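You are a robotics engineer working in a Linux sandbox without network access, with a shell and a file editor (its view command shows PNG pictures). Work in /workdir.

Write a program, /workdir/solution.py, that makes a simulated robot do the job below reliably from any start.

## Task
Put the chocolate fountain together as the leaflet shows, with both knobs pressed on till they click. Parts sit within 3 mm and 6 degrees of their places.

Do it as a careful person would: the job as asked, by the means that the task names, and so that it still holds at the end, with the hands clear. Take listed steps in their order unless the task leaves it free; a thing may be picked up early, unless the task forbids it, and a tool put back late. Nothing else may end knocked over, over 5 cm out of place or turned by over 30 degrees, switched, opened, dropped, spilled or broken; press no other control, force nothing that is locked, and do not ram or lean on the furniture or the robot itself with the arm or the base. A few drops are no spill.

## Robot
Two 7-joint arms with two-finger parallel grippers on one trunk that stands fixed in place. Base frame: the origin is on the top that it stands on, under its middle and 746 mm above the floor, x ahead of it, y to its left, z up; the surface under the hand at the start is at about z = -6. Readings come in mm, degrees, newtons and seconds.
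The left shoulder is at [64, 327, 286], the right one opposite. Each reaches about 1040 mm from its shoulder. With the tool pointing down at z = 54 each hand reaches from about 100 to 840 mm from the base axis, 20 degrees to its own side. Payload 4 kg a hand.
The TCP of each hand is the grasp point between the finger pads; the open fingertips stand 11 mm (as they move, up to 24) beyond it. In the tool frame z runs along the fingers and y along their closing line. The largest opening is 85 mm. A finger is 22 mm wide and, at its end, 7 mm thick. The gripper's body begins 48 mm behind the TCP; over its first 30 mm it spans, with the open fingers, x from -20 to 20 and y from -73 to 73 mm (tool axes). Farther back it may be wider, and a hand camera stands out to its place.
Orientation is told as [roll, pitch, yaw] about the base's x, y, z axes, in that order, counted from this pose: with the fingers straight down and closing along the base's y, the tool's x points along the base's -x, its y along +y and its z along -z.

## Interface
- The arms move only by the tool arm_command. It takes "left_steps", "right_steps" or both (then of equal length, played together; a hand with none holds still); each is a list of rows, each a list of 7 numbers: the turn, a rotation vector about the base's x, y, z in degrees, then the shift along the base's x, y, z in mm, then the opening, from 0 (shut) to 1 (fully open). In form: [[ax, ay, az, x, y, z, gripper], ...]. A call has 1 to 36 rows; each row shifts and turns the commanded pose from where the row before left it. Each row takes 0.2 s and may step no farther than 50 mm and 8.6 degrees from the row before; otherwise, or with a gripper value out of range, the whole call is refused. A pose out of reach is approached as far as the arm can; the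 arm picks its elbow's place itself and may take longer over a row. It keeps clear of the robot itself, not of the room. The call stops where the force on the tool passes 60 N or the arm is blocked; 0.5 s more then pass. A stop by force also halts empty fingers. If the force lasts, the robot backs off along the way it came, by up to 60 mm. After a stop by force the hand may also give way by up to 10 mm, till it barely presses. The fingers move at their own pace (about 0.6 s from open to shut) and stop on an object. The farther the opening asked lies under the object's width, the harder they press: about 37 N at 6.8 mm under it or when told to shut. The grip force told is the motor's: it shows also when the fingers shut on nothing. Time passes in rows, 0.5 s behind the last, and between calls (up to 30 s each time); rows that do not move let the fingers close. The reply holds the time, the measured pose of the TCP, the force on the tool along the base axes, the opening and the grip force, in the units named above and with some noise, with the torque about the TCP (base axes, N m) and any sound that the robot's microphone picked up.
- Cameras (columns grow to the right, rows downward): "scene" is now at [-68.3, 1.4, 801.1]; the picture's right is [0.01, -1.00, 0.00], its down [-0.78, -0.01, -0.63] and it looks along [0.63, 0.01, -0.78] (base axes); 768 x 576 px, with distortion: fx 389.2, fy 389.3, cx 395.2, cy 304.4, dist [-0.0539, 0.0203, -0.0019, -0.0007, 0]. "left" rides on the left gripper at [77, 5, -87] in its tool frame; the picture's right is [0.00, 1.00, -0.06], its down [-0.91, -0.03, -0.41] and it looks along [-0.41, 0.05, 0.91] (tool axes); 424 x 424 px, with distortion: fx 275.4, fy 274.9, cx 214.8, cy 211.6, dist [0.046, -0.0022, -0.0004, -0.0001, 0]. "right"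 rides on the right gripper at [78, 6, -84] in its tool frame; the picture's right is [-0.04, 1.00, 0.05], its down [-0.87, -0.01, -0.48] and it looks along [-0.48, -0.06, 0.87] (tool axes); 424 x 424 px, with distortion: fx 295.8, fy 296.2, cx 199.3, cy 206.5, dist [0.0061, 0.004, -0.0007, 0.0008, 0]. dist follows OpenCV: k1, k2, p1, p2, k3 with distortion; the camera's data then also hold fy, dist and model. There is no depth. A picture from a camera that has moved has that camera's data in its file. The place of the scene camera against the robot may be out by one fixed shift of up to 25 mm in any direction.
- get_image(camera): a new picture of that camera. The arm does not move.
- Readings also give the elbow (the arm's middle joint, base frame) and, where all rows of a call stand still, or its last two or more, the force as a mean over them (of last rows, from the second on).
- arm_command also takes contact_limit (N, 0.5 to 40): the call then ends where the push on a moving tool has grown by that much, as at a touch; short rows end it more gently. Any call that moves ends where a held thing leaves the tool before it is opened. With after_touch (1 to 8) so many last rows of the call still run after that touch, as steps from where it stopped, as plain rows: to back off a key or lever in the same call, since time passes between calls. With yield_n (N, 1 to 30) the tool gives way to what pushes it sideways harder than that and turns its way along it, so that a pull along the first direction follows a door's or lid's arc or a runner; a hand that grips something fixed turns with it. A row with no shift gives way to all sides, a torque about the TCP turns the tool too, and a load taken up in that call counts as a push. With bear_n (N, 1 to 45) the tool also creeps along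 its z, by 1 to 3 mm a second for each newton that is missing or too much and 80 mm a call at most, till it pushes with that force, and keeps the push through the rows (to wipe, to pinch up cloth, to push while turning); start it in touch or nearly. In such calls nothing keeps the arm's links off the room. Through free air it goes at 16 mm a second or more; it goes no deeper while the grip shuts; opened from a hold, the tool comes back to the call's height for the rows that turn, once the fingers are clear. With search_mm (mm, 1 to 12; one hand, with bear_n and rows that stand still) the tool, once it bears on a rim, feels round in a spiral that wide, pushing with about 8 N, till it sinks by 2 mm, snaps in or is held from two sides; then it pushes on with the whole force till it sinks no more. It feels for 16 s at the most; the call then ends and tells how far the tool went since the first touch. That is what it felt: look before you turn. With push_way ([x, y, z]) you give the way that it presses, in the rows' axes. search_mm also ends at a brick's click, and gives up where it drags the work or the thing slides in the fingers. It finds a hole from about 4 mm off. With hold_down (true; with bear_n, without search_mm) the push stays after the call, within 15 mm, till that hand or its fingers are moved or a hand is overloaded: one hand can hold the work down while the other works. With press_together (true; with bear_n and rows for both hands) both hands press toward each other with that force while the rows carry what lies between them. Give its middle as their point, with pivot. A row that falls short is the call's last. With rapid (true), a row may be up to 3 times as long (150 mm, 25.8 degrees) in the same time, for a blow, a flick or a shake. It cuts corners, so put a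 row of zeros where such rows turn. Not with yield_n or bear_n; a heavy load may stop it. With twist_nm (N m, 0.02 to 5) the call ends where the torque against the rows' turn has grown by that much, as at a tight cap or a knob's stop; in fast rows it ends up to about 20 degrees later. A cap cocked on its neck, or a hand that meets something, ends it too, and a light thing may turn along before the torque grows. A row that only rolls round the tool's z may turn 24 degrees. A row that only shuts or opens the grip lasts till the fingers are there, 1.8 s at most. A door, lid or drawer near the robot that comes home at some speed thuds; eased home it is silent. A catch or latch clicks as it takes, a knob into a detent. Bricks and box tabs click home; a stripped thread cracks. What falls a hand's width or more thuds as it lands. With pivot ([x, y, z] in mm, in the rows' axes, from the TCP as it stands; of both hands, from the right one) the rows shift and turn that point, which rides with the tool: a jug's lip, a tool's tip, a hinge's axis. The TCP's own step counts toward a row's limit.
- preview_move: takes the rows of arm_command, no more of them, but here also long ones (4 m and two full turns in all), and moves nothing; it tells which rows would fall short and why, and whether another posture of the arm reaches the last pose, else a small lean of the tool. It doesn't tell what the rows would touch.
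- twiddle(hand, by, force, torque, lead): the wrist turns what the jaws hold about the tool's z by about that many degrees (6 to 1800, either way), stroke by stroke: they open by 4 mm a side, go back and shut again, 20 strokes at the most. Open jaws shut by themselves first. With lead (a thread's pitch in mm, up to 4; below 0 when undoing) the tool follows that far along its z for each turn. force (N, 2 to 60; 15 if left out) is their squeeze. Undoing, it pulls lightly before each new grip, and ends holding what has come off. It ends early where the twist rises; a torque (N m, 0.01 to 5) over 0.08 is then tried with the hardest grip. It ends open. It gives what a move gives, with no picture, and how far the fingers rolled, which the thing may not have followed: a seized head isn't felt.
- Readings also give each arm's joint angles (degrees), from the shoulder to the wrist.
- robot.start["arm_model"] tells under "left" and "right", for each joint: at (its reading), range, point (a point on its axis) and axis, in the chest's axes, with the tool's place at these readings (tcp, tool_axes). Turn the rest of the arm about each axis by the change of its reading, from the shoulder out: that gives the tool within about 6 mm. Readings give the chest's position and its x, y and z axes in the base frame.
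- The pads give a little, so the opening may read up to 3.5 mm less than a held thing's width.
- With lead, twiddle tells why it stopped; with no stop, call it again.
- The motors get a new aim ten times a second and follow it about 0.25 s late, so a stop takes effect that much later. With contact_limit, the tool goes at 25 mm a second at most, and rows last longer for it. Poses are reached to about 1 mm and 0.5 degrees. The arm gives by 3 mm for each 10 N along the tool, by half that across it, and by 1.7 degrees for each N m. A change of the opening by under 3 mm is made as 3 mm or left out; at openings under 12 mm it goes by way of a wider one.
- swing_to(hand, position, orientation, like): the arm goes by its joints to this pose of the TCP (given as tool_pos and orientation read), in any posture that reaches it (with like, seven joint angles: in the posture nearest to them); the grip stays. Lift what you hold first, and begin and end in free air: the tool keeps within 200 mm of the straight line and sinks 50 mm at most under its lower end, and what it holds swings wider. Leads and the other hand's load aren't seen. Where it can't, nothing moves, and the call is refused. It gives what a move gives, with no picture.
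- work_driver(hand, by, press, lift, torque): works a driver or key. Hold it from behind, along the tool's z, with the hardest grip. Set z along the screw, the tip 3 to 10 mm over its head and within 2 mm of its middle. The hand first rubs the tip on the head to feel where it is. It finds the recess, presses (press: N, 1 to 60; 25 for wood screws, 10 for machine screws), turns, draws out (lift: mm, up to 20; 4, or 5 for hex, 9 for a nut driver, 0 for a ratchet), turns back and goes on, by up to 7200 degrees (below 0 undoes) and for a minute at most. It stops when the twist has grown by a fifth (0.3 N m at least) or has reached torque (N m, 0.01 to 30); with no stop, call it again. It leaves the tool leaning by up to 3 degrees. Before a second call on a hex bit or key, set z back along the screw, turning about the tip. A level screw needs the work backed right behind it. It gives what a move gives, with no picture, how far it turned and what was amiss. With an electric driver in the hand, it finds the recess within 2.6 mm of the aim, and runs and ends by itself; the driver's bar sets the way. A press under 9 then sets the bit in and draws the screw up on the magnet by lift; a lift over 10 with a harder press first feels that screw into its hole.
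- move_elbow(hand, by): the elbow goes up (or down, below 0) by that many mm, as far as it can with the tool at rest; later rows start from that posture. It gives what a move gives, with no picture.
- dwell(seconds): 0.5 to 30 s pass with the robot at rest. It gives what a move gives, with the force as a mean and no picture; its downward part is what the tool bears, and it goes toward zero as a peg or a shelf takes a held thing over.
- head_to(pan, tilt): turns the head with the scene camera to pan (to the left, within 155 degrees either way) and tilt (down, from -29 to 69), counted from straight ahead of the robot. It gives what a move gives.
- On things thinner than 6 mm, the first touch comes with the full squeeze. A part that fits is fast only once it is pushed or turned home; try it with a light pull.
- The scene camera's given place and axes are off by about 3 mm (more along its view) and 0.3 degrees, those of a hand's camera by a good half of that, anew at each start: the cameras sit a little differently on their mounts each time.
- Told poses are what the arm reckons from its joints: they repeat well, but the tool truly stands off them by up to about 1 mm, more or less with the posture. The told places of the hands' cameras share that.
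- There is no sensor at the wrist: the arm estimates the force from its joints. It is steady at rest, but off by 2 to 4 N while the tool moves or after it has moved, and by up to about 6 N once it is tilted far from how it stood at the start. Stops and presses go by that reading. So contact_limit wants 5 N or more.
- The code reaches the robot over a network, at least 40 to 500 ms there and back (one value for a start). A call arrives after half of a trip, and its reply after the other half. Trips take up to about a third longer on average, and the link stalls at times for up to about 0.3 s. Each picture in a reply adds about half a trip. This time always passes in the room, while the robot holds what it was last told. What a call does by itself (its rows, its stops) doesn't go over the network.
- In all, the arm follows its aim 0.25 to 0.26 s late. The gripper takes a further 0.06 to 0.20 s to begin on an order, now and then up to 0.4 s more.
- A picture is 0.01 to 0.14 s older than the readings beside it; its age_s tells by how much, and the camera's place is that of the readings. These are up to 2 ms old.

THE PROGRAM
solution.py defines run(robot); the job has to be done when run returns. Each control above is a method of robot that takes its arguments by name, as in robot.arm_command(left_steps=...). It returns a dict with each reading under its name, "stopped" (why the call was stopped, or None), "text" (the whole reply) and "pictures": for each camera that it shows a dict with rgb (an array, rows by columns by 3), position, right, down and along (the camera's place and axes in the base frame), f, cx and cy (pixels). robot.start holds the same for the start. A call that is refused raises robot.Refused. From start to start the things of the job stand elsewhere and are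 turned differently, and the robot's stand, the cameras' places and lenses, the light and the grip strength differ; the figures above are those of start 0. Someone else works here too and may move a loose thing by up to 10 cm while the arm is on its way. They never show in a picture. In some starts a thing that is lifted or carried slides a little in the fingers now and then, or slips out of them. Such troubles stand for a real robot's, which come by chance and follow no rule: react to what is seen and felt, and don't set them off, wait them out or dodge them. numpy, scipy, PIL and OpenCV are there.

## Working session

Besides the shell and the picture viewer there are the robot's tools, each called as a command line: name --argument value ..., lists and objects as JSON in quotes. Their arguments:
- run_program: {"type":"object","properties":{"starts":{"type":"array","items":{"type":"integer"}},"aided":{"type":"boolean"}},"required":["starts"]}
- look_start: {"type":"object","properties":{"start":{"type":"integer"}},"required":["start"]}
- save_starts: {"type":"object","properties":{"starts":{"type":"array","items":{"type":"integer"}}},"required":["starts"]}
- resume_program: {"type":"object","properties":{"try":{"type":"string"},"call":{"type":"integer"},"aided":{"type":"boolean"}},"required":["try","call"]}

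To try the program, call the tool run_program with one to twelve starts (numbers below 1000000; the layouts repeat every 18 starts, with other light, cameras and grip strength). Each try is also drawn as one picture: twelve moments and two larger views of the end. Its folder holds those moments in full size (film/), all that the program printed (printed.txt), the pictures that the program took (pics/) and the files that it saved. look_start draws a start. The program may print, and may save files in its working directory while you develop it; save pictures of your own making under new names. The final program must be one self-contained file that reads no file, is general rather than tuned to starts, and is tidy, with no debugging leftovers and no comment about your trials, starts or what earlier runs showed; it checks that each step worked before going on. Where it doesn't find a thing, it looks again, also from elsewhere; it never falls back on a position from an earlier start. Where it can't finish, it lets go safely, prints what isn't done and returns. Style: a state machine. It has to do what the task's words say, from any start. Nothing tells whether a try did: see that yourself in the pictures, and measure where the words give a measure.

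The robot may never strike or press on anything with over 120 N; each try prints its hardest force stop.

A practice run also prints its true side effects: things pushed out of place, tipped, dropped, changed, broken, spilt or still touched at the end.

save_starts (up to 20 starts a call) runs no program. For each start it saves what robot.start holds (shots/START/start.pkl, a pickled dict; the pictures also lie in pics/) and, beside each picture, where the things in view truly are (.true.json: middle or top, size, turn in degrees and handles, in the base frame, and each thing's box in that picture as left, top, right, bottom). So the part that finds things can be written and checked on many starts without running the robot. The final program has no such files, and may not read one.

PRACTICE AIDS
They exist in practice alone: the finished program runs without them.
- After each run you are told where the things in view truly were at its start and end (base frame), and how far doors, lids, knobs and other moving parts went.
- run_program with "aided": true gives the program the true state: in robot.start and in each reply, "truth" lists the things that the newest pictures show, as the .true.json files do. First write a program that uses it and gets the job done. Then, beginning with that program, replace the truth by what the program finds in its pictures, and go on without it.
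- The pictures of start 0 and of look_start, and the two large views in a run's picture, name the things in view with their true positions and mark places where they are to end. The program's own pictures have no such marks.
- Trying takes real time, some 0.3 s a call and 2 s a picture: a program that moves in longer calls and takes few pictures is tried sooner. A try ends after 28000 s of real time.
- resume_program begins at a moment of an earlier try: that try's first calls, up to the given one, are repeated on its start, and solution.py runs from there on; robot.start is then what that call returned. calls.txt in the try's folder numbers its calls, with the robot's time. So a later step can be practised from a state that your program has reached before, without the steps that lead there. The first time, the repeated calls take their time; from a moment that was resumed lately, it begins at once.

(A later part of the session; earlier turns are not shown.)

```bash
cd /workdir; cat src/d_view.py src/e_find.py
```

```text
# -------------------------------------------------------------------- seeing

def camera_pose(picture):
    axes = np.array([picture["right"], picture["down"], picture["along"]], float).T
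    return Pose(picture["position"], Rotation.from_matrix(axes).as_matrix())


class View:
    """One picture, undistorted, with its camera's pose and its edges."""

    BINS = 12

    def __init__(self, picture, name, mounts, blockers=()):
        self.name, self.mounts, self.blockers = name, mounts, list(blockers)
        self.told, self.shift = camera_pose(picture), np.zeros(3)
        self.f = np.array([picture["f"], picture.get("fy", picture["f"])], float)
        self.c = np.array([picture["cx"], picture["cy"]], float)
        lens = np.array([[self.f[0], 0, self.c[0]], [0, self.f[1], self.c[1]], [0, 0, 1]])
        rgb = np.asarray(picture["rgb"], np.float32)
        self.size = np.array(rgb.shape[1::-1])
        maps = cv2.initUndistortRectifyMap(lens, np.array(picture.get("dist", np.zeros(5)), float), None, lens,
                                           rgb.shape[1::-1], cv2.CV_32FC1)
        self.valid = (maps[0] > 2) & (maps[0] < self.size[0] - 3) & (maps[1] > 2) & (maps[1] < self.size[1] - 3)
        self.valid[[0, -1]] = self.valid[:, [0, -1]] = False
        self.rgb = cv2.GaussianBlur(cv2.remap(rgb, *maps, cv2.INTER_CUBIC, borderMode=cv2.BORDER_REPLICATE), (0, 0), 0.8)
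        tone = np.sqrt(np.maximum(self.rgb, 0) + 25)
        grey = tone.mean(axis=2, keepdims=True)
        tone = grey + 1.8 * (tone - grey)
        gx, gy = (cv2.Scharr(tone, -1, *order, scale=1 / 32) for order in ((1, 0), (0, 1)))
        self.tensor = np.stack([np.sum(a * b, axis=2) for a, b in ((gx, gx), (gx, gy), (gy, gy))], axis=2)
        self.faint = max(7 * float(np.median(self.tensor[..., 0] + self.tensor[..., 2])), 0.012)
        self.spread = {}

    @property
    def camera(self):
        return (self.told @ self.mounts[self.name]).moved(self.shift)

    def pixels(self, points, camera=None):
        local = (camera or self.camera).local(points)
        return local[..., :2] / np.maximum(local[..., 2:], 1.0) * self.f + self.c

    def cells(self, pixels):
        at = np.clip(np.rint(pixels), 0, self.size - 1).astype(int)
        return at[..., 1], at[..., 0]

    def shows(self, points, others=()):
        seen = self.valid[self.cells(self.pixels(points))]
        eye = self.camera.p
        for body in itertools.chain(self.blockers, others):
            seen &= ~body.hides(points, eye)
        return seen

    def tints(self, points, others):
        """For the points in sight, the logarithms of red over green and of green over blue."""
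        colours = self.rgb[self.cells(self.pixels(points[self.shows(points, others)]))]
        return -np.diff(np.log(np.maximum(colours, 0) + 6), axis=1)

    def brightness(self, points):
        return np.log(np.maximum(self.rgb[self.cells(self.pixels(points))], 0) + 10).mean(axis=-1)

    def striking(self):
        """Where the picture differs from its wider surroundings."""
        small = cv2.resize(np.uint8(self.rgb.clip(0, 255)), None, fx=0.25, fy=0.25, interpolation=cv2.INTER_AREA)
        surroundings = cv2.resize(cv2.medianBlur(small, 25), tuple(self.size))
        difference = norm(np.log((np.maximum(self.rgb, 0) + 20) / (surroundings + 20.0)))
        return cv2.dilate(np.uint8(difference > 0.25), np.ones((13, 13))) > 0

    def trace(self, body, others=(), step=2.5):
        """The body's visible outline: its points in the body's frame, their pixels and normals, the share in sight."""
        camera = self.camera
        spacing = step * norm(body.middle - camera.p) / self.f[0]
        local, tangents = body.shape.outline(body.pose.local(camera.p), spacing)
        seen = self.shows(body.pose(local), others)
        local, tangents = local[seen], tangents[seen]
        pixels = self.pixels(body.pose(local), camera)
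        way = unit(self.pixels(body.pose(local + 0.1 * tangents), camera) - pixels)
        return local, pixels, way[:, ::-1] * [1, -1], float(seen.mean()) if len(seen) else 0.0

    def across(self, pixels, normals, offsets):
        """Squared contrast across and along the outline, at offsets from it."""
        at = (pixels[:, None] + offsets[:, None] * normals[:, None]).astype(np.float32)
        xx, xy, yy = np.moveaxis(cv2.remap(self.tensor, at, None, cv2.INTER_CUBIC), 2, 0)
        nx, ny = normals[:, :1], normals[:, 1:]
        square = np.maximum(xx * nx * nx + 2 * xy * nx * ny + yy * ny * ny, 1e-9)
        return square, np.maximum(xx + yy - square, 0)

    def edges_near(self, pixels, normals, reach):
        """For each outline point the offset of the likeliest edge along its normal, and that edge's quality."""
        offsets = np.arange(-reach - 0.75, reach + 1, 0.75)
        square, stray = self.across(pixels, normals, offsets)
        quality = (square / (square + 8 * stray + self.faint))[:, 1:-1]
        level = np.log(square)
        left, mid, right = level[:, :-2], level[:, 1:-1], level[:, 2:]
        quality = quality * ((mid >= left) & (mid > right))
        where = offsets[1:-1] + 0.375 * (right - left) / np.maximum(2 * mid - left - right, 1e-6) * (quality > 0)
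        best = np.argmax(quality * square[:, 1:-1] ** 0.15 * np.exp(-(where / reach) ** 2), axis=1)
        rows = np.arange(len(best))
        return where[rows, best], quality[rows, best]

    def response(self, slack):
        """Edge quality for each direction, spread over some pixels."""
        if slack not in self.spread:
            xx, xy, yy = np.moveaxis(self.tensor, 2, 0)
            total = xx + yy
            crest = total >= 0.9 * cv2.GaussianBlur(total, (0, 0), 1.3)
            kernel = cv2.getStructuringElement(cv2.MORPH_ELLIPSE, (2 * slack + 1,) * 2)
            layers = []
            for nx, ny, _ in map(heading, np.arange(self.BINS) * 180 / self.BINS):
                square = xx * nx * nx + 2 * xy * nx * ny + yy * ny * ny
                quality = crest * square / (square + 8 * (total - square) + self.faint)
                layers.append(cv2.blur(cv2.dilate(np.uint8(255 * np.clip(quality, 0, 1)), kernel), (3, 3)))
            self.spread[slack] = np.array(layers) * self.valid
        return self.spread[slack]


def support(views, body, others=()):
    """How much of the body's visible outline lies on edges, and how many whole outlines' worth is in sight."""
    total, sight = 0.0, 1e-9
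    for view in views:
        _, pixels, normals, share = view.trace(body, others)
        if len(pixels) >= 8:
            where, quality = view.edges_near(pixels, normals, 2.25)
            total += share * np.mean(quality * np.exp(-(where / 1.7) ** 2))
            sight += share
    return total / sight, sight


def gleam(kind, tube, views, others):
    """The share of a lying tube's length along which it shows the bright streak of polished steel."""
    if kind != "tube" or abs(tube.pose.axis[2]) > 0.6:
        return 0.0
    along = np.linspace(0.06, 0.94, 9)
    centres = tube.pose(along[:, None] * tube.shape.height * UP)
    radii = tube.shape.radius * np.where(along < 0.58, 1, 0.74)
    found = [[False]]
    for view in views:
        side = unit(np.cross(tube.pose.axis, view.camera.p - tube.middle))
        light = view.brightness(centres + np.linspace(-0.9, 0.9, 9)[:, None, None] * radii[:, None] * side)
        found.append((light.max(axis=0) > light[[0, -1]].max(axis=0) + 0.25)[view.shows(centres, others)])
    return np.concatenate(found).mean()


def fit(views, bodies_at, spread, others=(), reaches=(4.5, 3, 3, 1.5, 1.5), camera_at=None, start=None):
    """The parameters, each expected within its spread of zero, whose bodies lie best on the pictures' edges."""
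    spread = np.asarray(spread, float)
    x = np.zeros(len(spread)) if start is None else np.array(start, float)
    camera_at = camera_at or (lambda view, _: view.camera)
    nudges = np.diag(spread * 1e-3)
    for reach in reaches:
        bodies = bodies_at(x)
        nudged = [bodies_at(x + nudge) for nudge in nudges]
        lhs, rhs = np.eye(len(x)), -x / spread
        for view in views:
            camera = camera_at(view, x)
            cameras = [camera_at(view, x + nudge) for nudge in nudges]
            for i, body in enumerate(bodies):
                rest = [b for b in bodies if b is not body and not isinstance(b.shape, Wire)]
                local, _, normals, _ = view.trace(body, [*others, *rest])
                if len(local) < 5:
                    continue
                pixels = view.pixels(body.pose(local), camera)
                where, quality = view.edges_near(pixels, normals, reach)
                moved = [view.pixels(b[i].pose(local * b[i].shape.reach / body.shape.reach), c)
                         for b, c in zip(nudged, cameras)]
                slopes = 1e3 * np.sum((np.array(moved) - pixels) * normals, axis=2).T
                weight = quality ** 2 / (1 + (2.5 * where / reach) ** 2) / max(1.0, reach / 1.5) ** 2
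                lhs += slopes.T @ (slopes * weight[:, None])
                rhs += slopes.T @ (weight * where)
        x = x + np.linalg.solve(lhs, rhs) * spread
    return x


@functools.lru_cache(maxsize=6000)
def coarse_outline(shape, eye):
    """Some points and tangents of a shape's outline."""
    points, tangents = shape.outline(np.array(eye), 5.0)
    pick = np.linspace(0, len(points) - 1, min(len(points), 70)).astype(int)
    return points[pick], tangents[pick]


def sweep(views, shape, ways, middles, others=()):
    """How well the shape matches the pictures, for each way it may be turned and each place of its middle."""
    total, weight, best = np.zeros((3, len(ways), len(middles)))
    tiles = np.floor(middles[:, 0] / 110) * 1000 + np.floor(middles[:, 1] / 110)
    for view in views:
        camera = view.camera
        seen = view.shows(middles, others)
        for tile, (i, axes) in itertools.product(np.unique(tiles[seen]), enumerate(ways)):
            index = np.flatnonzero(seen & (tiles == tile))
            pose = centred(shape, middles[index].mean(axis=0), axes).pose
            local, tangents = coarse_outline(shape, tuple(np.floor(pose.local(camera.p) / 30) * 30 + 15))
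            way = view.pixels(pose(local + 0.1 * tangents), camera) - view.pixels(pose(local), camera)
            bins = np.rint(np.arctan2(-way[:, 0], way[:, 1]) / np.pi * View.BINS).astype(int) % View.BINS
            offsets = (local - shape.middle) @ axes.T @ camera.R
            at = np.float32(camera.local(middles[index]))[:, None] + np.float32(offsets)
            rows, columns = view.cells(at[..., :2] / at[..., 2:] * np.float32(view.f) + np.float32(view.c))
            slack = int(np.clip(round(1.8 * view.f[0] / at[..., 2].mean()), 1, 4))
            marks = view.response(slack)[bins, rows, columns].mean(axis=1) / 255
            total[i, index] += marks
            weight[i, index] += view.valid[rows, columns].mean(axis=1)
            best[i, index] = np.maximum(best[i, index], marks)
    return 0.7 * total / (weight + 0.3) + 0.3 * best


def centred(shape, middle, axes):
    return Body(shape, Pose(middle - axes @ shape.middle, axes))


def peaks(scores, places, count, apart):
    """Indices of the best places, some way apart."""
    scores, found = scores.copy(), []
    while len(found) < count and scores.max(initial=0) > 0:
        found.append(int(scores.argmax()))
        scores[norm(places[:, :2] - places[found[-1], :2]) < apart] = 0
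    return found


def grid(xs, ys, step, z=0.0):
    x, y = np.meshgrid(np.arange(*xs, step), np.arange(*ys, step))
    return np.stack([x.ravel(), y.ravel(), np.full(x.size, z)], axis=1)


def fountain_bodies(pose, scale):
    """Bowl, knob shafts and coloured discs of the fountain's base."""
    return [Body(Revolved(BOWL, scale), pose),
            *(Body(Revolved(SHAFT, scale), pose @ Pose(np.array(disc) * scale)) for disc in DISCS),
            Body(Wire([circle(disc, DISC_RADIUS) for disc in DISCS], scale), pose)]


def panel_outline(scale):
    (x, _, _), (_, y, z) = PANEL
    return Wire([[(x, 90, z), (x, y, z), (-x, y, z), (-x, 90, z)], *(circle(disc, DISC_RADIUS) for disc in DISCS)], scale)


def find_fountain(views, places, yaws, scales=SCALES):
    """Pose and scale of the fountain's base, or None."""
    found = []
    for scale in scales:
        bowl, panel = Revolved(BOWL, scale), panel_outline(scale)
        for i in peaks(sweep(views, bowl, [np.eye(3)], places + bowl.middle)[0], places, 2, 30):
            place = places[i] + fit(views, lambda x: [Body(bowl, Pose(places[i] + x))], (5, 5, 4), reaches=(4.5, 3, 1.5))
            standing = Body(bowl, Pose(place))
            mark = support(views, standing)[0]
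            if mark > 0.2:
                panel_mark, yaw = max((support(views, Body(panel, Pose(place, turn(UP * yaw))), [standing])[0], yaw)
                                      for yaw in yaws)
                found.append((mark + panel_mark, yaw, scale, place))
    if not found:
        return None
    _, yaw, scale, place = max(found, key=lambda entry: entry[0])
    return Pose(place, turn(UP * yaw)), scale


def find_leaflet(view, fountain, table_z):
    """The bodies of the leaflet's stand, which is beside the board on the robot's side; None if it does not show."""
    places = fountain(grid((-400, -170), (-220, 240), 5)) * [1, 1, 0] + UP * table_z
    found = []
    for yaw, scale in itertools.product(range(-24, 25, 2), SCALES):
        axes = turn(UP * yaw) @ fountain.R
        edges = Wire(LEAFLET_EDGES, scale)
        scores = sweep([view], edges, [axes], places + axes @ edges.middle)[0]
        found.append((scores.max(), scale, Pose(places[scores.argmax()], axes)))
    fitted = []
    for _, scale, pose in sorted(found, key=lambda entry: -entry[0])[:6]:
        def stand(x):
            return [Body(Wire(LEAFLET_EDGES, scale + x[3]), Pose(pose.p + [x[0], x[1], 0], turn(UP * x[2]) @ pose.R))]
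        x = fit([view], stand, (6, 6, 2, 0.02))
        fitted.append((support([view], stand(x)[0])[0], stand(x)[0].pose, scale + x[3]))
    mark, pose, scale = max(fitted, key=lambda entry: entry[0])
    return leaflet_bodies(pose, scale) if mark > 0.45 else None
```

```bash
cd /workdir; cat src/e_zbench.py
```

```text
class Part(Body):
    """A loose part; its pose is None while it is not known."""

    def __init__(self, kind, shape):
        super().__init__(shape, None)
        self.kind, self.seated = kind, False

    @property
    def inverted(self):
        return self.pose.axis[2] < -0.7


def refit(views, body, others, shift=4.0, tilt=8.0, reaches=(4.5, 3, 3, 1.5, 1.5), axes=np.eye(3)):
    """The body moved onto the pictures' edges, by about the given shift and tilt at most.

    Bright things look a little too large, so their size in a picture is not trusted for their distance.
    """
    def moved(x):
        R = turn(axes @ x[3:6]) @ turn(body.pose.axis * x[6])
        return [Body(body.shape, body.pose.turned(R, body.middle).moved(axes @ x[:3]))]

    def nearer(view, x):
        return view.camera.moved(x[7] * (body.middle - view.camera.p))

    spread = np.r_[np.ones(3) * shift, np.ones(3) * tilt, 60 if isinstance(body.shape, Auger) else 1e-3, 0.025]
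    return moved(fit(views, moved, spread, others, reaches, nearer))[0]


class Bench:
    """What is known of the work place: the fountain's base, the leaflet, the loose parts and the cameras' mounts."""

    def __init__(self):
        self.mounts = {name: Pose() for name in ("scene", "left", "right")}
        self.board_tints = {}
        self.fountain, self.board, self.scale = None, None, 1.0
        self.leaflet, self.parts = [], []

    def at(self, points):
        return self.fountain(np.asarray(points, float) * self.scale)

    def on_board(self, points):
        return self.board(np.asarray(points, float) * self.scale)

    def base(self):
        return [*fountain_bodies(self.fountain, self.scale)[:-1], Body(Block(*PANEL, self.scale), self.fountain)]

    def ground(self):
        table = Block((-900, -1100, -90), (600, 1100, BOARD[0][2]), self.scale)
        return [Body(table, self.board), Body(Block(*BOARD, self.scale), self.board)]

    def things(self, without=None):
        """All that stands on the table and the board."""
        return self.base() + self.leaflet + [part for part in self.parts if part.pose and part is not without]

    def loose(self):
        return [part for part in self.parts if part.pose and not part.seated]

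    def lost(self):
        return [part for part in self.parts if not part.pose]

    def tower(self):
        return [part for part in self.parts if part.seated]

    def floor(self, points):
        """Height of the table, the board, the panel or the bowl under each point."""
        height = np.full(len(points), float(BOARD[0][2]))
        for pose, (low, high) in ((self.board, BOARD), (self.fountain, PANEL)):
            local = pose.local(points) / self.scale
            height[np.all((local[:, :2] > low[:2]) & (local[:, :2] < high[:2]), axis=1)] = high[2]
        radius, (rim, bottom) = norm(local[:, :2]), BOWL[6:8]
        height = np.where(radius < rim[0], np.interp(radius, *zip(bottom, rim)), height)
        return self.fountain.p[2] + height * self.scale

    def calibrate(self, views, reaches):
        """Fits the base's pose and scale together with the errors of the cameras' told poses."""
        names = list(self.mounts)

        def bodies(x):
            pose, scale = Pose(self.fountain.p + x[:3], turn(UP * x[3]) @ self.fountain.R), self.scale + x[4]
            return [*fountain_bodies(pose, scale), Body(Block(*PANEL, scale), pose), Body(Block(*BOARD, scale), pose)]

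        def mount(name, x):
            error = x[5:].reshape(-1, 6)[names.index(name)]
            return Pose(error[:3], turn(error[3:]))

        spread = [8, 8, 6, 3, 0.03] + [15] * 3 + [0.3] * 3 + [1.7, 1.7, 2.5, 0.2, 0.2, 0.2] * 2
        start = np.concatenate([np.zeros(5)] + [np.r_[pose.p, rotvec_of(pose.R)] for pose in self.mounts.values()])
        x = fit(views, bodies, spread, self.things()[len(self.base()):], reaches,
                lambda view, x: view.told @ mount(view.name, x), start)
        self.fountain = self.board = bodies(x)[0].pose
        self.scale += x[4]
        self.mounts.update({name: mount(name, x) for name in names})

    def register(self, view, seat, hiders, spread):
        """Shifts a view's camera so that the fountain round a seat lies on the picture's edges."""
        fixed = [*fountain_bodies(self.fountain, self.scale), *self.tower()]
        near = [body for body in fixed if norm((body.middle - seat)[:2]) < 80]
        far = [body for body in fixed if body not in near and not isinstance(body.shape, Wire)]
        camera = view.camera
        view.shift = view.shift + fit([view], lambda _: near, spread, [*hiders, *far, self.base()[-1]],
                                      (4.5, 3, 2.25, 1.5), lambda _, x: camera.moved(x))

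    def follow_base(self, views, hiders):
        """Tells whether the views show the base to have been moved; if so it is placed anew, with the tower."""
        def bodies(pose):
            return [*fountain_bodies(pose, self.scale), Body(Block(*PANEL, self.scale), pose)]

        def fitted(start):
            def pose(x):
                return Pose(start.p + [x[0], x[1], 0], turn(UP * x[2]) @ start.R)
            return pose(fit(views, lambda x: bodies(pose(x)), (5, 5, 2), hiders, (7.5, 4.5, 3, 2.25, 1.5)))

        hiders = [*hiders, *self.leaflet, *self.tower()]
        poses = [self.fountain, fitted(self.fountain)]
        (before, sight), (after, _) = (support(views, bodies(pose)[0], hiders) for pose in poses)
        log("base", before, after, sight, poses[1].p - poses[0].p, quiet=True)
        if max(before, after) < 0.2 and sight > 0.5:
            yaw = round(bearing(self.fountain.R[:, 0]))
            found = find_fountain(views, self.fountain.p + grid((-120, 121), (-120, 121), 3),
                                  range(yaw - 46, yaw + 47, 2), [self.scale])
            poses.append(fitted(found[0]) if found else self.fountain)
            after = support(views, bodies(poses[-1])[0], hiders)[0]
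        corners = [(0, 0, 0), *DISCS]
        if after < max(0.3, before + 0.1) or sight < 0.5 or norm(poses[-1](corners) - self.fountain(corners)).max() < 4.5:
            return False
        for part in self.tower():
            part.pose = poses[-1] @ self.fountain.inverse() @ part.pose
        self.fountain = poses[-1]
        return True

    def learn_tints(self, views):
        board = self.on_board(grid((-120, 160), (-400, 420), 20))
        for name in self.mounts:
            samples = [view.tints(board, self.things()) for view in views if view.name == name]
            self.board_tints[name] = np.median(np.concatenate(samples), axis=0)

    def upright_poses(self, shape, places):
        """Ways and middles for a part that stands, or leans over an edge of the board."""
        standing = np.c_[places[:, :2], self.floor(places)] + shape.middle
        if isinstance(shape, Auger):
            return [([turn(UP * spin) for spin in range(0, 360, 90)], standing)]
        poses = [([np.eye(3)], standing)]
        local = self.board.local(places)[:, :2]
        low, high = (np.array(corner[:2]) * self.scale for corner in BOARD)
        for axis, sense in itertools.product((0, 1), (1, -1)):
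            beyond = sense * (local[:, axis] - (high if sense > 0 else low)[axis])
            along = (local[:, 1 - axis] > low[1 - axis]) & (local[:, 1 - axis] < high[1 - axis])
            band = along & (beyond > -2) & (beyond < 0.8 * shape.radius)
            if band.any() and shape.height < 2 * shape.radius:
                slope = min(-BOARD[0][2] * self.scale / (1.45 * shape.radius), 0.7)
                axes = turn_onto(UP, UP + sense * slope * self.board.R[:, axis])
                feet = np.c_[places[band, :2], self.board.p[2] - slope * beyond[band]]
                poses.append(([axes], feet + axes @ shape.middle))
        return poses

    def fallen_poses(self, shape, places):
        """Ways and middles for a part that lies on its side or upside down."""
        spots = np.c_[places[:, :2], self.floor(places)]
        step = 6 if isinstance(shape, Auger) else 15
        poses = [] if isinstance(shape, Auger) else [([turn([180, 0, 0])], spots + shape.middle)]
        if shape.can_lie:
            poses.append(([turn(UP * yaw) @ turn([0, 90, 0]) for yaw in range(0, 360, step)], spots + UP * shape.radius))
        return poses

    def propped_poses(self, shape, places):
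        """Ways and middles for a part that rests aslant."""
        spots = np.c_[places[:, :2], self.floor(places)]
        slants = [turn([0, tilt, 0]) for tilt in ((60, 70, 80, 100, 110, 120) if isinstance(shape, Auger) else (15, 32, 50, 72))]
        return [([turn(UP * yaw) @ slant for yaw in range(0, 360, 10 if isinstance(shape, Auger) else 24)],
                 spots - UP * ((shape.skin(8) - shape.middle) @ slant[2]).min()) for slant in slants]

    def measure(self, views, body, others, **spread):
        """Refits a part at rest; one that comes out nearly upright on the floor is set exactly so."""
        body = refit(views, body, others, **spread)
        floor = self.floor(body.middle[None])[0]
        if angle_between(body.pose.axis, UP) < 6 and abs(body.pose.p[2] - floor) < 3:
            level = body.pose.turned(turn_onto(body.pose.axis, UP), body.middle)
            body = refit(views, Body(body.shape, level.moved(UP * (floor - level.p[2]))), others,
                         (2, 2, 1e-3), 1e-3, (2.25, 1.5))
        return body

    def take_stock(self, views, places, seat=None, kind=None):
        """Forgets the parts that the views show to be gone, and looks for all lost ones: at a seat, then at the places."""
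        for part in self.loose():
            others = self.things(part)
            if support(views, part, others)[1] > 1.2:
                body = self.measure(views, part, others, shift=2, tilt=3)
                part.pose = body.pose if self.confirms(part.kind, body, views, others) else None
        for part in [part for part in self.lost() if part.kind == kind][:1]:
            self.locate_over(part, views, seat)
        for poses in (self.upright_poses, self.fallen_poses, self.propped_poses):
            for part in self.lost():
                self.locate(part, views, places, poses)

    def locate_over(self, part, views, seat):
        """Looks for a part on its seat or caught above it, and sets its pose if it is there."""
        others, heights = self.things(part), np.arange(0, seat.rise, 1.5)
        scores = sweep(views, part.shape, [np.eye(3)], seat.pose.p + part.shape.middle + heights[:, None] * UP)[0]
        starts = [seat.pose.moved(UP * heights[i]) @ Pose(R=turn(UP * spin))
                  for i in [0, *peaks(scores, heights[:, None], 2, 5)]
                  for spin in range(0, 360, 90 if isinstance(part.shape, Auger) else 360)]
        bodies = [refit(views, Body(part.shape, pose), others, 1.5, 3) for pose in starts]
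        marks = [self.mark(part.kind, body, views, others, True) - 0.08 * (norm(body.pose.p - seat.pose.p) > 3)
                 for body in bodies]
        log("over", part.kind, len(views), np.array(marks), bodies[np.argmax(marks)].pose.p - seat.pose.p, angle_between(bodies[np.argmax(marks)].pose.axis, UP))
        part.pose = bodies[np.argmax(marks)].pose if max(marks) > least_mark(part.kind, True) + 0.04 else None

    def locate(self, part, views, places, poses):
        """Looks for a part in some poses at the places, and sets its pose if it is there."""
        others = [Body(body.shape.filled, body.pose) if isinstance(body, Part) else body for body in self.things(part)]
        if poses != self.upright_poses:
            spots = np.c_[places[:, :2], self.floor(places) + min(part.shape.radius, part.shape.height / 2)]
            votes = [view.shows(spots, others) * (view.striking[view.cells(view.pixels(spots))] - 0.5) for view in views]
            places = places[np.sum(votes, axis=0) > 0]
        rough = []
        for ways, middles in poses(part.shape, places):
            middles = middles[gaps(as_balls(middles)[:, None], others) > 2]
            for axes, scores in zip(ways, sweep(views, part.shape, ways, middles, others)):
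                for i in peaks(scores, middles, 8, 14):
                    body = centred(part.shape, middles[i], axes)
                    rough.append((scores[i] + 0.32 * gleam(part.kind, body, views, others), body))
        best, part.pose, tried = least_mark(part.kind), None, []
        for _, body in sorted(rough, key=lambda entry: -entry[0]):
            if len(tried) < 10 and sum(norm(body.middle - middle) < 30 for middle in tried) < 4:
                tried.append(body.middle)
                near = [view for view in views if view.shows(body.middle[None], others)[0]]
                body = self.measure(near, body, others)
                mark = self.mark(part.kind, body, near, others)
                if mark > best and gaps(as_balls(body.pose(part.shape.skin(8))), others + self.ground()) > -4:
                    best, part.pose = mark, body.pose
        log("locate", part.kind, poses.__name__, best, part.pose and part.middle, part.pose and angle_between(part.pose.axis, UP), quiet=True)

    def locate_held(self, kind, views, body, tool):
        """A part as it now sits between the pads, where it may have slid and tipped; None if it does not show."""
        others, rough = self.things(), []
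        slides = grid((-16, 17), (-16, 17), 2) @ tool.R.T[[0, 2, 1]]
        for tilt in range(-33, 34, 3):
            pose = body.pose.turned(turn(tilt * tool.R[:, 1]), tool([0, 0, 12]))
            middles = pose(body.shape.middle) + slides
            scores = sweep(views, body.shape, [pose.R], middles)[0] - abs(tilt) / 500 - norm(slides) / 400
            rough.append((scores.max(), centred(body.shape, middles[scores.argmax()], pose.R)))
        starts = [body, *(start for _, start in sorted(rough, key=lambda entry: -entry[0])[:4])]
        bodies = [refit(views, start, others, (2, 1, 2), (1, 2.5, 1), (6, 4.5, 3, 3, 1.5, 1.5), tool.R) for start in starts]
        marks = [self.mark(kind, found, views, others, True)
                 - (0.05 * (found is not bodies[0]) + angle_between(found.pose.axis, body.pose.axis) / 300) / len(views)
                 for found in bodies]
        log("held", len(views), np.array(marks), (bodies[np.argmax(marks)].middle - body.middle) @ tool.R, rotvec_of(turn_onto(body.pose.axis, bodies[np.argmax(marks)].pose.axis)) @ tool.R)
        return bodies[np.argmax(marks)] if max(marks) > least_mark(kind, True) - 0.03 else None

    def locate_held_ring(self, view, ring, tool, width):
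        """The ring, squeezed oval, where the picture shows its colour between the pads; None if it does not show."""
        outer, wall = ring.shape.radius, ring.shape.length[0]
        across = (width - wall) / 2
        oval = np.array(circle((0, 0, 0), 1)) * [1.8 * (outer - wall / 2) - 0.8 * across, across, 0]
        way = unit(np.cross(tool.R[:, 1], ring.pose.axis))
        axes = np.array([way, tool.R[:, 1], ring.pose.axis])
        slides = np.arange(-12, 12.5, 0.5)
        points = np.array([ring.middle + slides[:, None, None] * way + oval @ turn([0, tilt, 0]) @ axes
                           for tilt in range(-50, 51, 10)])
        colours = np.maximum(view.rgb[view.cells(view.pixels(points))], 0) + 6
        redness = np.log(colours[..., 0] / colours[..., 1]) - self.board_tints[view.name][0]
        shares = np.mean(redness > TINTS["seal ring"][0][0], axis=2).max(axis=0)
        log("held ring", shares.max(), slides[shares > shares.max() - 0.04].mean())
        if shares.max() < 0.55:
            return None
        return Body(ring.shape, ring.pose.moved(way * slides[shares > shares.max() - 0.04].mean()))

    def has_colour(self, kind, body, views, others):
        core = Body(getattr(body.shape, "core", body.shape), body.pose)
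        skin = body.pose(core.shape.skin(4))
        tints = [tint for view in views for tint in view.tints(skin, [core, *others]) - self.board_tints[view.name]]
        low, high = TINTS.get(kind, STEEL_TINT)
        return bool(tints) and np.all((np.median(tints, axis=0) > low) & (np.median(tints, axis=0) < high))

    def mark(self, kind, body, views, others, expected=False):
        """How well the pictures bear out that a part of this kind is there.

        Shiny parts take on the hand's colour when it is near, so an expected one is known by its edges alone.
        """
        if (kind == "seal ring" or not expected) and not self.has_colour(kind, body, views, others):
            return 0.0
        share, sight = support(views, body, others)
        return (share + 0.22 * gleam(kind, body, views, others)) * sight / (sight + 0.15)

    def confirms(self, kind, body, views, others):
        """Whether the pictures show a part where it is expected."""
        return self.mark(kind, body, views, others, True) > least_mark(kind, True)
```

```bash
cd /workdir; cat src/f_arm.py src/g_plan.py
```

```text
# -------------------------------------------------------------------- moving

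class Setback(Exception):
    """A step did not work out; the job recovers and tries again."""


class Refusal(Setback):
    """The robot has refused a call."""


TOLD_ZERO = np.diag([-1.0, 1.0, -1.0])
OPEN = 85.0
ROOMS = (28, 16)


def about(axis, degrees):
    """A stack of rotations about the y (1) or z (2) axis."""
    c, s = np.cos(np.radians(degrees)), np.sin(np.radians(degrees))
    i, j = (axis + 1) % 3, (axis + 2) % 3
    R = np.zeros(np.shape(degrees) + (3, 3))
    R[..., axis, axis], R[..., i, i], R[..., j, j], R[..., j, i], R[..., i, j] = 1, c, c, s, -s
    return R


class Link:
    """The connection to the robot, with its latest readings and the sounds heard."""

    def __init__(self, robot):
        self.robot, self.readings, self.sounds = robot, dict(robot.start), []

    def call(self, control, **arguments):
        try:
            reply = getattr(self.robot, control)(**arguments)
        except self.robot.Refused as refusal:
            raise Refusal(f"{control} was refused: {refusal}") from None
        self.readings.update(reply)
        self.sounds += re.findall("snap|click|pop", str(reply.get("heard")))
        return reply


class Arm:
    """One arm: its kinematics, the room it takes up, and its moves."""

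    SWIVELS = np.array([0.0, -25, 25, -50, 50, -75, 75])
    EXITS = [(25, 0), (55, 0), (110, 0), (110, 70), (170, 0), (190, 110), (225, 0), (280, 60), (330, 170), (0, -80), (90, -80)]
    HIGH_PLACES = [(400, 440, 420), (400, 440, 520), (560, 330, 420), (560, 180, 420), (520, 20, 420)]

    def __init__(self, link, name):
        self.link, self.name = link, name
        self.side = 1 if name == "left" else -1
        self.aim, self.opening = self.pose, OPEN
        self.load, self.least_width, self.loss = None, 0.0, None
        self.goal, self.shunned = self.joints, []
        self.read_model(link.readings["arm_model"][name])
        picture = link.readings["pictures"].get(name) or link.call("get_image", camera=name)["pictures"][name]
        self.camera = self.pose.inverse() @ camera_pose(picture)
        self.rest = self.posture_at(400, 440, 390, 15)
        self.waypoints = [self.posture_at(*place, azimuth) for place in self.HIGH_PLACES for azimuth in (15, -80, 80)]

    def read_model(self, model):
        """Link lengths and joint senses, from the model turned back to its upright zero posture."""
        frame = Pose(self.link.readings["chest position"], np.array(self.link.readings["chest axes"]).T)
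        points, senses = [], []
        for point, axis, angle in zip(model["point"], model["axis"], model["at"]):
            points.append(frame(point))
            senses.append(np.sign(np.sum(frame.R @ axis)))
            frame = frame @ Pose().turned(turn(-angle * unit(axis)), np.array(point))
        self.senses, self.limits = np.array(senses), np.array(model["range"])
        self.shoulder = np.array([*points[0][:2], points[1][2]])
        self.upper, self.fore = points[3][2] - points[1][2], points[5][2] - points[3][2]
        self.offsets = points[2][1] - points[0][1], points[5][1] - points[2][1]
        self.hand = frame(model["tcp"])[2] - points[5][2]
        self.flange = frame.R @ np.array(model["tool_axes"]).T

    def reading(self, what):
        return np.array(self.link.readings[f"{self.name}_{what}"], float)

    @property
    def pose(self):
        told = Rotation.from_euler("xyz", self.reading("orientation"), degrees=True)
        return Pose(self.reading("tool_pos"), told.as_matrix() @ TOLD_ZERO)

    @property
    def joints(self):
        return self.reading("joint angles")

    @property
    def width(self):
        return float(self.reading("gripper_width"))

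    @property
    def resting(self):
        return np.abs(self.joints - self.rest).max() < 8

    @property
    def held(self):
        return Body(self.load.shape, self.pose @ self.load.pose)

    def forward(self, joints):
        """Elbow, wrist, TCP and tool axes for rows of joint angles."""
        q = (joints * self.senses).T
        upper = about(2, q[0]) @ about(1, q[1])
        rolled = upper @ about(2, q[2])
        fore = rolled @ about(1, q[3])
        axes = fore @ about(2, q[4]) @ about(1, q[5]) @ about(2, q[6]) @ self.flange
        elbow = self.shoulder + upper @ [0, self.offsets[0], self.upper]
        wrist = elbow + fore @ [0, self.offsets[1], self.fore]
        return elbow, wrist, wrist + self.hand * axes[..., 2], axes

    def postures(self, pose):
        """Joint angles for a pose, one row for each elbow swivel and wrist flip, and how awkward each is."""
        target = pose.p - self.hand * pose.axis - self.shoulder
        (a, b), c3, s3 = self.offsets, np.cos(np.radians(self.SWIVELS)), np.sin(np.radians(self.SWIVELS))
        u, v = 2 * self.upper * self.fore, 2 * a * self.fore * s3
        rest = (target @ target - a * a - b * b - 2 * a * b * c3 - self.upper ** 2 - self.fore ** 2) / np.hypot(u, v)
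        q4 = np.arctan2(v, u) + np.arccos(np.clip(rest, -1, 1))
        out = self.fore * np.sin(q4)
        wx, wy, wz = out * c3 - b * s3, a + out * s3 + b * c3, self.upper + self.fore * np.cos(q4)
        level = np.sqrt(np.maximum(target[:2] @ target[:2] - wy ** 2, 0))
        q1 = np.arctan2(target[1], target[0]) - np.arctan2(wy, level)
        q2 = np.arctan2(level, target[2]) - np.arctan2(wx, wz)
        q1, q2, q4 = np.degrees([q1, q2, q4])
        fore = about(2, q1) @ about(1, q2) @ about(2, self.SWIVELS) @ about(1, q4)
        W = fore.transpose(0, 2, 1) @ pose.R @ self.flange.T
        q5, q6, q7 = np.degrees([np.arctan2(W[:, 1, 2], W[:, 0, 2]), np.arccos(np.clip(W[:, 2, 2], -1, 1)),
                                 np.arctan2(W[:, 2, 1], -W[:, 2, 0])])
        rows = np.concatenate([np.stack([q1, q2, self.SWIVELS, q4, q5 + flip, q6 * sense, q7 + flip], axis=1)
                               for flip, sense in ((0, 1), (180, -1))])
        joints = (rows * self.senses + 180) % 360 - 180
        room = np.minimum(joints - self.limits[:, 0], self.limits[:, 1] - joints).min(axis=1)
        cost = (np.abs(joints[:, 2]) / 60 + np.abs(joints[:, 4]) / 200 + np.maximum(25 - room, 0) / 10
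                + np.maximum(20 - np.abs(joints[:, 5]), 0) / 10 + np.maximum(np.abs(joints[:, 0]) - 80, 0) / 5
                + np.maximum(np.abs(joints[:, 3]) - 120, 0) / 5
                + sum(1.5 * (np.abs(joints - posture).max(axis=1) < 30) for posture in self.shunned))
        reached = np.tile((np.abs(rest) < 1) & (level > 0), 2) & (room > 7)
        return joints, np.where(reached, cost, np.inf)

    def link_balls(self, joints):
        elbow, wrist, _, _ = self.forward(joints)
        share = np.linspace(0, 1, 7)[:, None]
        centres = np.concatenate([elbow[:, None] + 0.7 * share * (self.shoulder - elbow)[:, None],
                                  elbow[:, None] + share * (wrist - elbow)[:, None]], axis=1)
        return as_balls(centres, 54.0)

    def balls(self, joints):
        """Arm, hand and load as balls, for rows of joint angles."""
        _, _, tcp, axes = self.forward(joints)
        local = hand_balls(round(self.width))
        if self.load:
            local = np.concatenate([local, as_balls(self.load.pose(self.load.shape.skin(14)))])
        placed = np.repeat(local[None], len(joints), axis=0)
        placed[..., :3] = local[:, :3] @ axes.transpose(0, 2, 1) + tcp[:, None]
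        return np.concatenate([placed, self.link_balls(joints)], axis=1)

    def hand_bodies(self, pose):
        return [Body(block, pose) for block in [Block((-22, -75, -95), (22, 75, -44)), *finger_blocks(self.width, 1.5)]]

    def bodies(self, joints):
        """The arm in a posture, as something in the way of the other arm or of a camera."""
        elbow, wrist, tcp, axes = self.forward(joints)
        pose = Pose(tcp, axes)
        ends = [self.shoulder * [1, 1, 0], self.shoulder, elbow, wrist, pose([0, 0, -120])]
        rods = [Body(Revolved([(0, -40), (54, -40), (54, norm(b - a) + 40), (0, norm(b - a) + 40)]),
                     Pose(a, turn_onto(UP, b - a))) for a, b in zip(ends, ends[1:])]
        return [*rods, Body(Block((30, -48, -165), (105, 48, -75)), pose), *self.hand_bodies(pose)]

    def route(self, goal, obstacles, room):
        """Postures that lead to the goal with some room from the obstacles, by way of raised poses if need be.

        A stop on the way is a posture with the room asked for there, which is less at both ends.
        """
        def free(first, second):
            change = second[0] - first[0]
            joints = np.linspace(first[0], second[0], int(np.abs(change) @ [0.5, 0.5, 0.3, 0.4, 0.2, 0.25, 0.1]) + 3)
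            tcp = self.forward(joints)[2]
            wanted = np.minimum(first[1] + 0.15 * norm(tcp - tcp[0]), second[1] + 0.15 * norm(tcp - tcp[-1]))
            return all(np.all(gaps(self.balls(joints[i::3]), obstacles) >= np.minimum(wanted[i::3], room)) for i in range(3))

        def exits(end):
            _, _, tcp, axes = self.forward(end[0])
            inward = unit((self.shoulder - tcp) * [1, 1, 0])
            yield end
            for rise, back in self.EXITS:
                options, cost = self.postures(Pose(tcp + rise * UP + back * inward, axes))
                change = np.where(np.isfinite(cost), np.abs(options - end[0]).max(axis=1), np.inf)
                if change.min() < 70 and free(end, (options[change.argmin()], room)):
                    yield options[change.argmin()], room

        start = self.joints
        ends = list(zip([start, goal], np.minimum(gaps(self.balls(np.array([start, goal])), obstacles) - 3, room)))
        if free(*ends):
            return [goal]
        outs, ins = (list(exits(end)) for end in ends)
        for first, last in sorted(itertools.product(outs, ins), key=lambda pair: norm(pair[0][0] - start) + norm(pair[1][0] - goal)):
            if free(first, last):
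                return [first[0], last[0], goal]
        for middle in sorted(self.waypoints, key=lambda joints: norm(joints - start) + norm(joints - goal)):
            first = next((stop for stop in outs if free(stop, (middle, room))), None)
            last = first and next((stop for stop in ins if free(stop, (middle, room))), None)
            if last:
                return [first[0], middle, last[0], goal]
        return []

    def posture_at(self, x, y, z, azimuth):
        """The easiest posture with the hand nearly straight down; y and the azimuth count toward the arm's side."""
        options, cost = self.postures(Pose([x, y * self.side, z], tool_axes(azimuth * self.side, 10)))
        return options[cost.argmin()]

    def travel(self, goal, obstacles, rooms=ROOMS):
        """Goes clear of the obstacles to a posture; tells whether there was a way."""
        stops = next(filter(None, (self.route(goal, obstacles, room) for room in rooms)), [])
        self.goal = goal
        for start, end in zip([self.joints, *stops], stops):
            if np.abs(end - start).max() > 0.3:
                self.swing(start, end)
        return bool(stops)

    def swing(self, start, end):
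        """Goes by the joints, in pieces short enough for each to be taken straight; by rows where that is refused."""
        _, _, tcp, axes = self.forward(np.linspace(start, end, 9))
        goal, change = Pose(tcp[-1], axes[-1]), np.abs(end - start).max()
        bulge = norm(tcp - np.linspace(tcp[0], tcp[-1], 9)).max()
        if bulge < 90 and tcp[:, 2].min() > min(tcp[0, 2], tcp[-1, 2]) - 20 and change < 150:
            angles = Rotation.from_matrix(goal.R @ TOLD_ZERO).as_euler("xyz", degrees=True)
            try:
                return self.arrive(goal, self.link.call("swing_to", hand=self.name, position=goal.p.tolist(),
                                                        orientation=angles.tolist(), like=end.tolist())["stopped"])
            except Refusal:
                if change < 15:
                    return self.arrive(goal, not self.glide(goal))
        self.swing(start, (start + end) / 2)
        return self.swing((start + end) / 2, end)

    def arrive(self, goal, stopped):
        there = not stopped and norm(self.pose.p - goal.p) < 8
        self.aim = goal if there else self.pose
        self.check_load()
        if not there:
            raise Setback(f"the {self.name} arm was stopped on its way")

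    def rows(self, steps, openings=None, **options):
        """Runs rows of turn and shift, and keeps track of the commanded pose."""
        openings = [self.opening] * len(steps) if openings is None else openings
        rows = [[*map(float, step), float(opening) / OPEN] for step, opening in zip(steps, openings)]
        reply = self.link.call("arm_command", **{f"{self.name}_steps": rows}, **options)
        total, self.opening = np.sum(steps, axis=0), openings[-1]
        if reply["stopped"]:
            total = total * np.clip((self.pose.p - self.aim.p) @ total[3:] / max(total[3:] @ total[3:], 1e-9), 0, 1)
        self.aim = Pose(self.aim.p + total[3:], turn(total[:3]) @ self.aim.R)
        if norm(self.aim.p - self.pose.p) > 20:
            self.aim = self.pose
        self.check_load()
        return reply

    def glide(self, goal, speed=100.0, touch=None):
        """Goes straight to a pose; tells whether it got there without being stopped."""
        step = np.r_[rotvec_of(goal.R @ self.aim.R.T), goal.p - self.aim.p]
        count = int(np.clip(np.ceil(max(norm(step[:3]) / 4, norm(step[3:]) / (0.2 * speed))), 1, 36))
        return not self.rows([step / count] * count, **({"contact_limit": touch} if touch else {}))["stopped"]

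    def set_opening(self, width, count=1):
        widths = np.linspace(self.opening, np.clip(width, 0, OPEN), count + 1)[1:]
        self.rows([np.zeros(6)] * (count + 1), [*widths, widths[-1]])

    def check_load(self):
        if self.load and self.width < self.least_width:
            self.load, self.loss = None, self.pose.p
            raise Setback(f"the part has left the {self.name} hand")


# ------------------------------------------------------------------ planning

# seat: where the part's foot ends, in the fountain's frame; rims: the heights of its foot at which it
# starts to slide over something; top: the highest point under it.
Step = collections.namedtuple("Step", "kind seat rims top")
STEPS = [
    Step("seal ring", (0, 0, 60), (76,), 92),
    Step("auger", (0, 0, 76), (92,), 92),
    Step("tube", (0, 0, 67), (223, 84), 234),
    Step("large tier", (0, 0, 83), (109,), 234),
    Step("tube", (0, 0, 121), (223, 129), 234),
    Step("medium tier", (0, 0, 137), (163,), 234),
    Step("tube", (0, 0, 175), (223, 183), 234),
    Step("small tier", (0, 0, 191), (217,), 237),
    Step("crown", (0, 0, 229), (237,), 237),
    Step("heat knob", (-29.7, 140, 41), (51,), 51),
    Step("motor knob", (29.7, 140, 41), (51,), 51),
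]

# low: how far down the part the pads come; width: the part's width there; tilts: of the tool against its axis;
# inverted: all this counts with the part upside down.
Grip = collections.namedtuple("Grip", "low width tilts inverted", defaults=[False])
KNOB_GRIPS = [Grip(7, 26.8, (0, 10, 20, 30, 45)), Grip(4, 26.8, (52, 60, 70)), Grip(3, 26.8, (50, 56), True)]
GRIPS = {
    "seal ring": [Grip(1.2, 46, (0, 10, 20, 30))],
    "auger": [Grip(122, 20.6, (0, 15, 30, 45, 60, 75, 90)), *(Grip(low, 20.6, (60, 75, 90, 100)) for low in (100, 80, 60))],
    "tube": [Grip(38.5, 30.4, (15, 30, 45, 52, 60, 70, 80, 90, 98, 106, 114)), Grip(35, 41, (45, 55), True)],
    "large tier": [Grip(25, 46, (30, 45, 52, 60, 70, 80))],
    "medium tier": [Grip(25, 46, (15, 30, 45, 52, 60, 70, 80))],
    "small tier": [Grip(25, 46, (0, 15, 30, 45, 60))],
    "crown": [Grip(14, 54, (0, 15, 30, 45, 60, 75)), Grip(13, 40.4, (50, 56), True)],
    "heat knob": KNOB_GRIPS,
    "motor knob": KNOB_GRIPS,
}
STANDOFF = 70.0
HOVER = 14.0
SLACK = 18.0
LIFT = 45.0
SQUEEZE = 10.0
RING_SQUEEZE = 9.0
CARRY_COSTS = 1 / np.array([300, 300, 200, 300, 60, 100, 150])
MAST = Body(Block((-160, -70, 0), (40, 70, 880)), Pose())

# Where a part is to be set down from a rise above it, past rims at some heights over that pose.
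Target = collections.namedtuple("Target", "pose rise rims")
Plan = collections.namedtuple("Plan", "cost arm part grip pick")


def grip_poses(part, scale):
    """The tool's poses in a part's frame when it holds the part, each with the part's width and the tool's tilt."""
    for low, width, tilts, inverted in GRIPS[part.kind]:
        frame = Pose(UP * part.shape.height, turn([0, 180, 0])) if inverted else Pose()
        for tilt in tilts if inverted == part.inverted else ():
            axes = tool_axes(0, tilt)
            sine, _, rise = axes[:, 2]
            beyond = min(12 * np.sqrt(sine), part.shape.radius - 1.5 - 11 * abs(rise) if tilt > 48 else np.inf)
            tips = np.array([beyond, 0, low * scale + 11 * sine + 26 * max(0.0, rise)])
            yield frame @ Pose(tips - tip_reach(width * scale) * axes[:, 2], axes), width * scale, tilt


def crowding(balls, loose, fixed):
    """A cost for how near the hand's balls come to things; only the fingers may come close to what is fixed."""
    fingers, body = balls[balls[:, 3] < 12], balls[balls[:, 3] >= 12]
    finger_room, body_room = gaps(fingers, loose), gaps(body, loose + fixed)
    if finger_room < 2.5 or body_room < 9 or gaps(fingers, fixed) < 0:
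        return np.inf
    return 4 * max(0.0, 1 - finger_room / 16) ** 2 + 4 * max(0.0, 1 - body_room / 28) ** 2


def backward(tool):
    return -STANDOFF * tool.axis


class Passage:
    """A way for the tool to come straight to a part's pose and to leave it again."""

    def __init__(self, arm, pose, path, postures, awkwardness, width, scene):
        self.arm, self.pose, self.path, self.postures = arm, pose, path, postures
        self.awkwardness, self.width, self.scene = awkwardness, width, scene

    def cost(self):
        width, (loose, fixed) = self.width, self.scene
        if gaps(self.arm.link_balls(self.postures), loose + fixed).min() < 12:
            return np.inf
        first, _, tool, last = self.path
        stations = [(hand_balls(round(width + SLACK)), tool.moved((end.p - tool.p) * share))
                    for end in (first, last) for share in (0, 0.15, 0.35, 0.6, 1)]
        balls = [np.c_[pose(local[:, :3]), local[:, 3]] for local, pose in [(hand_balls(round(width)), tool), *stations]]
        return self.awkwardness + crowding(np.concatenate(balls), loose, fixed)


def passages(arm, pose, grip, before, after, width, scene):
    """The passages within the arm's reach, all round the part's axis."""
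    found = []
    for azimuth in range(0, 360, 10):
        turned = pose @ Pose(R=turn(UP * azimuth))
        tool = turned @ grip
        path = [tool.moved(shift) for shift in (before(tool), before(tool) / 2, 0, after(tool))]
        joints, costs = map(np.array, zip(*map(arm.postures, path)))
        costs = costs.max(axis=0) + np.abs(np.diff(joints, axis=0)).max(axis=(0, 2)) / 40 + 3 * tool.R[2, 1] ** 2
        for rows in np.split(np.arange(len(costs)), 2):
            row = rows[costs[rows].argmin()]
            if costs[row] < 7:
                found.append(Passage(arm, turned, path, joints[:, row], costs[row], width, scene))
    return found


def nearest_passage(arm, options):
    """The best of the passages from the arm's present posture; None if none is clear."""
    best, least = None, np.inf
    for passage in sorted(options, key=lambda option: option.awkwardness):
        effort = np.abs(passage.postures[0] - arm.joints) @ CARRY_COSTS
        if effort + passage.awkwardness < least and effort + passage.cost < least:
            best, least = passage, effort + passage.cost
    return best


def plan_move(arm, part, lift, target, scale, scene):
    """The best way for an arm to take a part so that it can be set down on the target; None if there is none."""
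    best = Plan(np.inf, *[None] * 4)
    for grip, width, tilt in grip_poses(part, scale):
        picks = tilt / 30 < best.cost and passages(arm, part.pose, grip, backward, lambda _: lift * UP, width, scene)
        places = picks and passages(arm, target.pose, grip, lambda _: target.rise * UP, backward, width, scene)
        if not places:
            continue
        lifted, hovering = np.array([p.postures[-1] for p in picks]), np.array([p.postures[0] for p in places])
        effort = (np.abs(lifted[:, None] - hovering) @ CARRY_COSTS + np.abs(lifted - arm.rest)[:, 4:5] / 200
                  + tilt / 30 + max(0.0, -arm.side * part.middle[1]) / 300)
        bounds = effort + np.add.outer([p.awkwardness for p in picks], [p.awkwardness for p in places])
        for i, j in zip(*np.unravel_index(np.argsort(bounds, axis=None), bounds.shape)):
            if bounds[i, j] >= best.cost:
                break
            if effort[i, j] + picks[i].cost + places[j].cost < best.cost:
                best = Plan(effort[i, j] + picks[i].cost + places[j].cost, arm, part, grip, picks[i])
    return best if best.arm else None


def vantages(arm, points, earlier, distances, tilts, hiders, rng):
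    """Postures from which the arm's camera shows the points, best first.

    Earlier tells for each former view which points it showed, and from which way.
    """
    need = 0.4 ** sum((seen for seen, _ in earlier), np.zeros(len(points)))
    options = []
    for target in rng.choice(points, 500, p=need / need.sum()):
        axes = tool_axes(bearing(target - arm.shoulder) + rng.uniform(-110, 110), rng.uniform(*tilts))
        tool = Pose(target - axes @ (arm.camera.p + rng.uniform(*distances) * arm.camera.axis), axes)
        joints, costs = arm.postures(tool)
        if costs.min() < 2.5:
            camera = tool @ arm.camera
            x, y, z = camera.local(points).T
            seen = (np.abs(x) < 0.6 * z) & (y > -0.6 * z) & (y < np.where(np.abs(x) < 0.25 * z, 0.5, 0.1) * z)
            for body in hiders:
                seen[seen] = ~body.hides(points[seen], camera.p)
            worth = need * seen * np.minimum(distances[0] / z, z / distances[0])
            for before, way in earlier:
                worth = worth * np.where(before, 0.15 + 0.85 * norm(np.cross(way, unit(camera.p - points))), 1)
            posture = joints[costs.argmin()]
            options.append((worth.sum() / (1 + np.abs(posture - arm.joints).max() / 600), posture))
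    return [posture for worth, posture in sorted(options, key=lambda option: -option[0]) if worth > 0]
```

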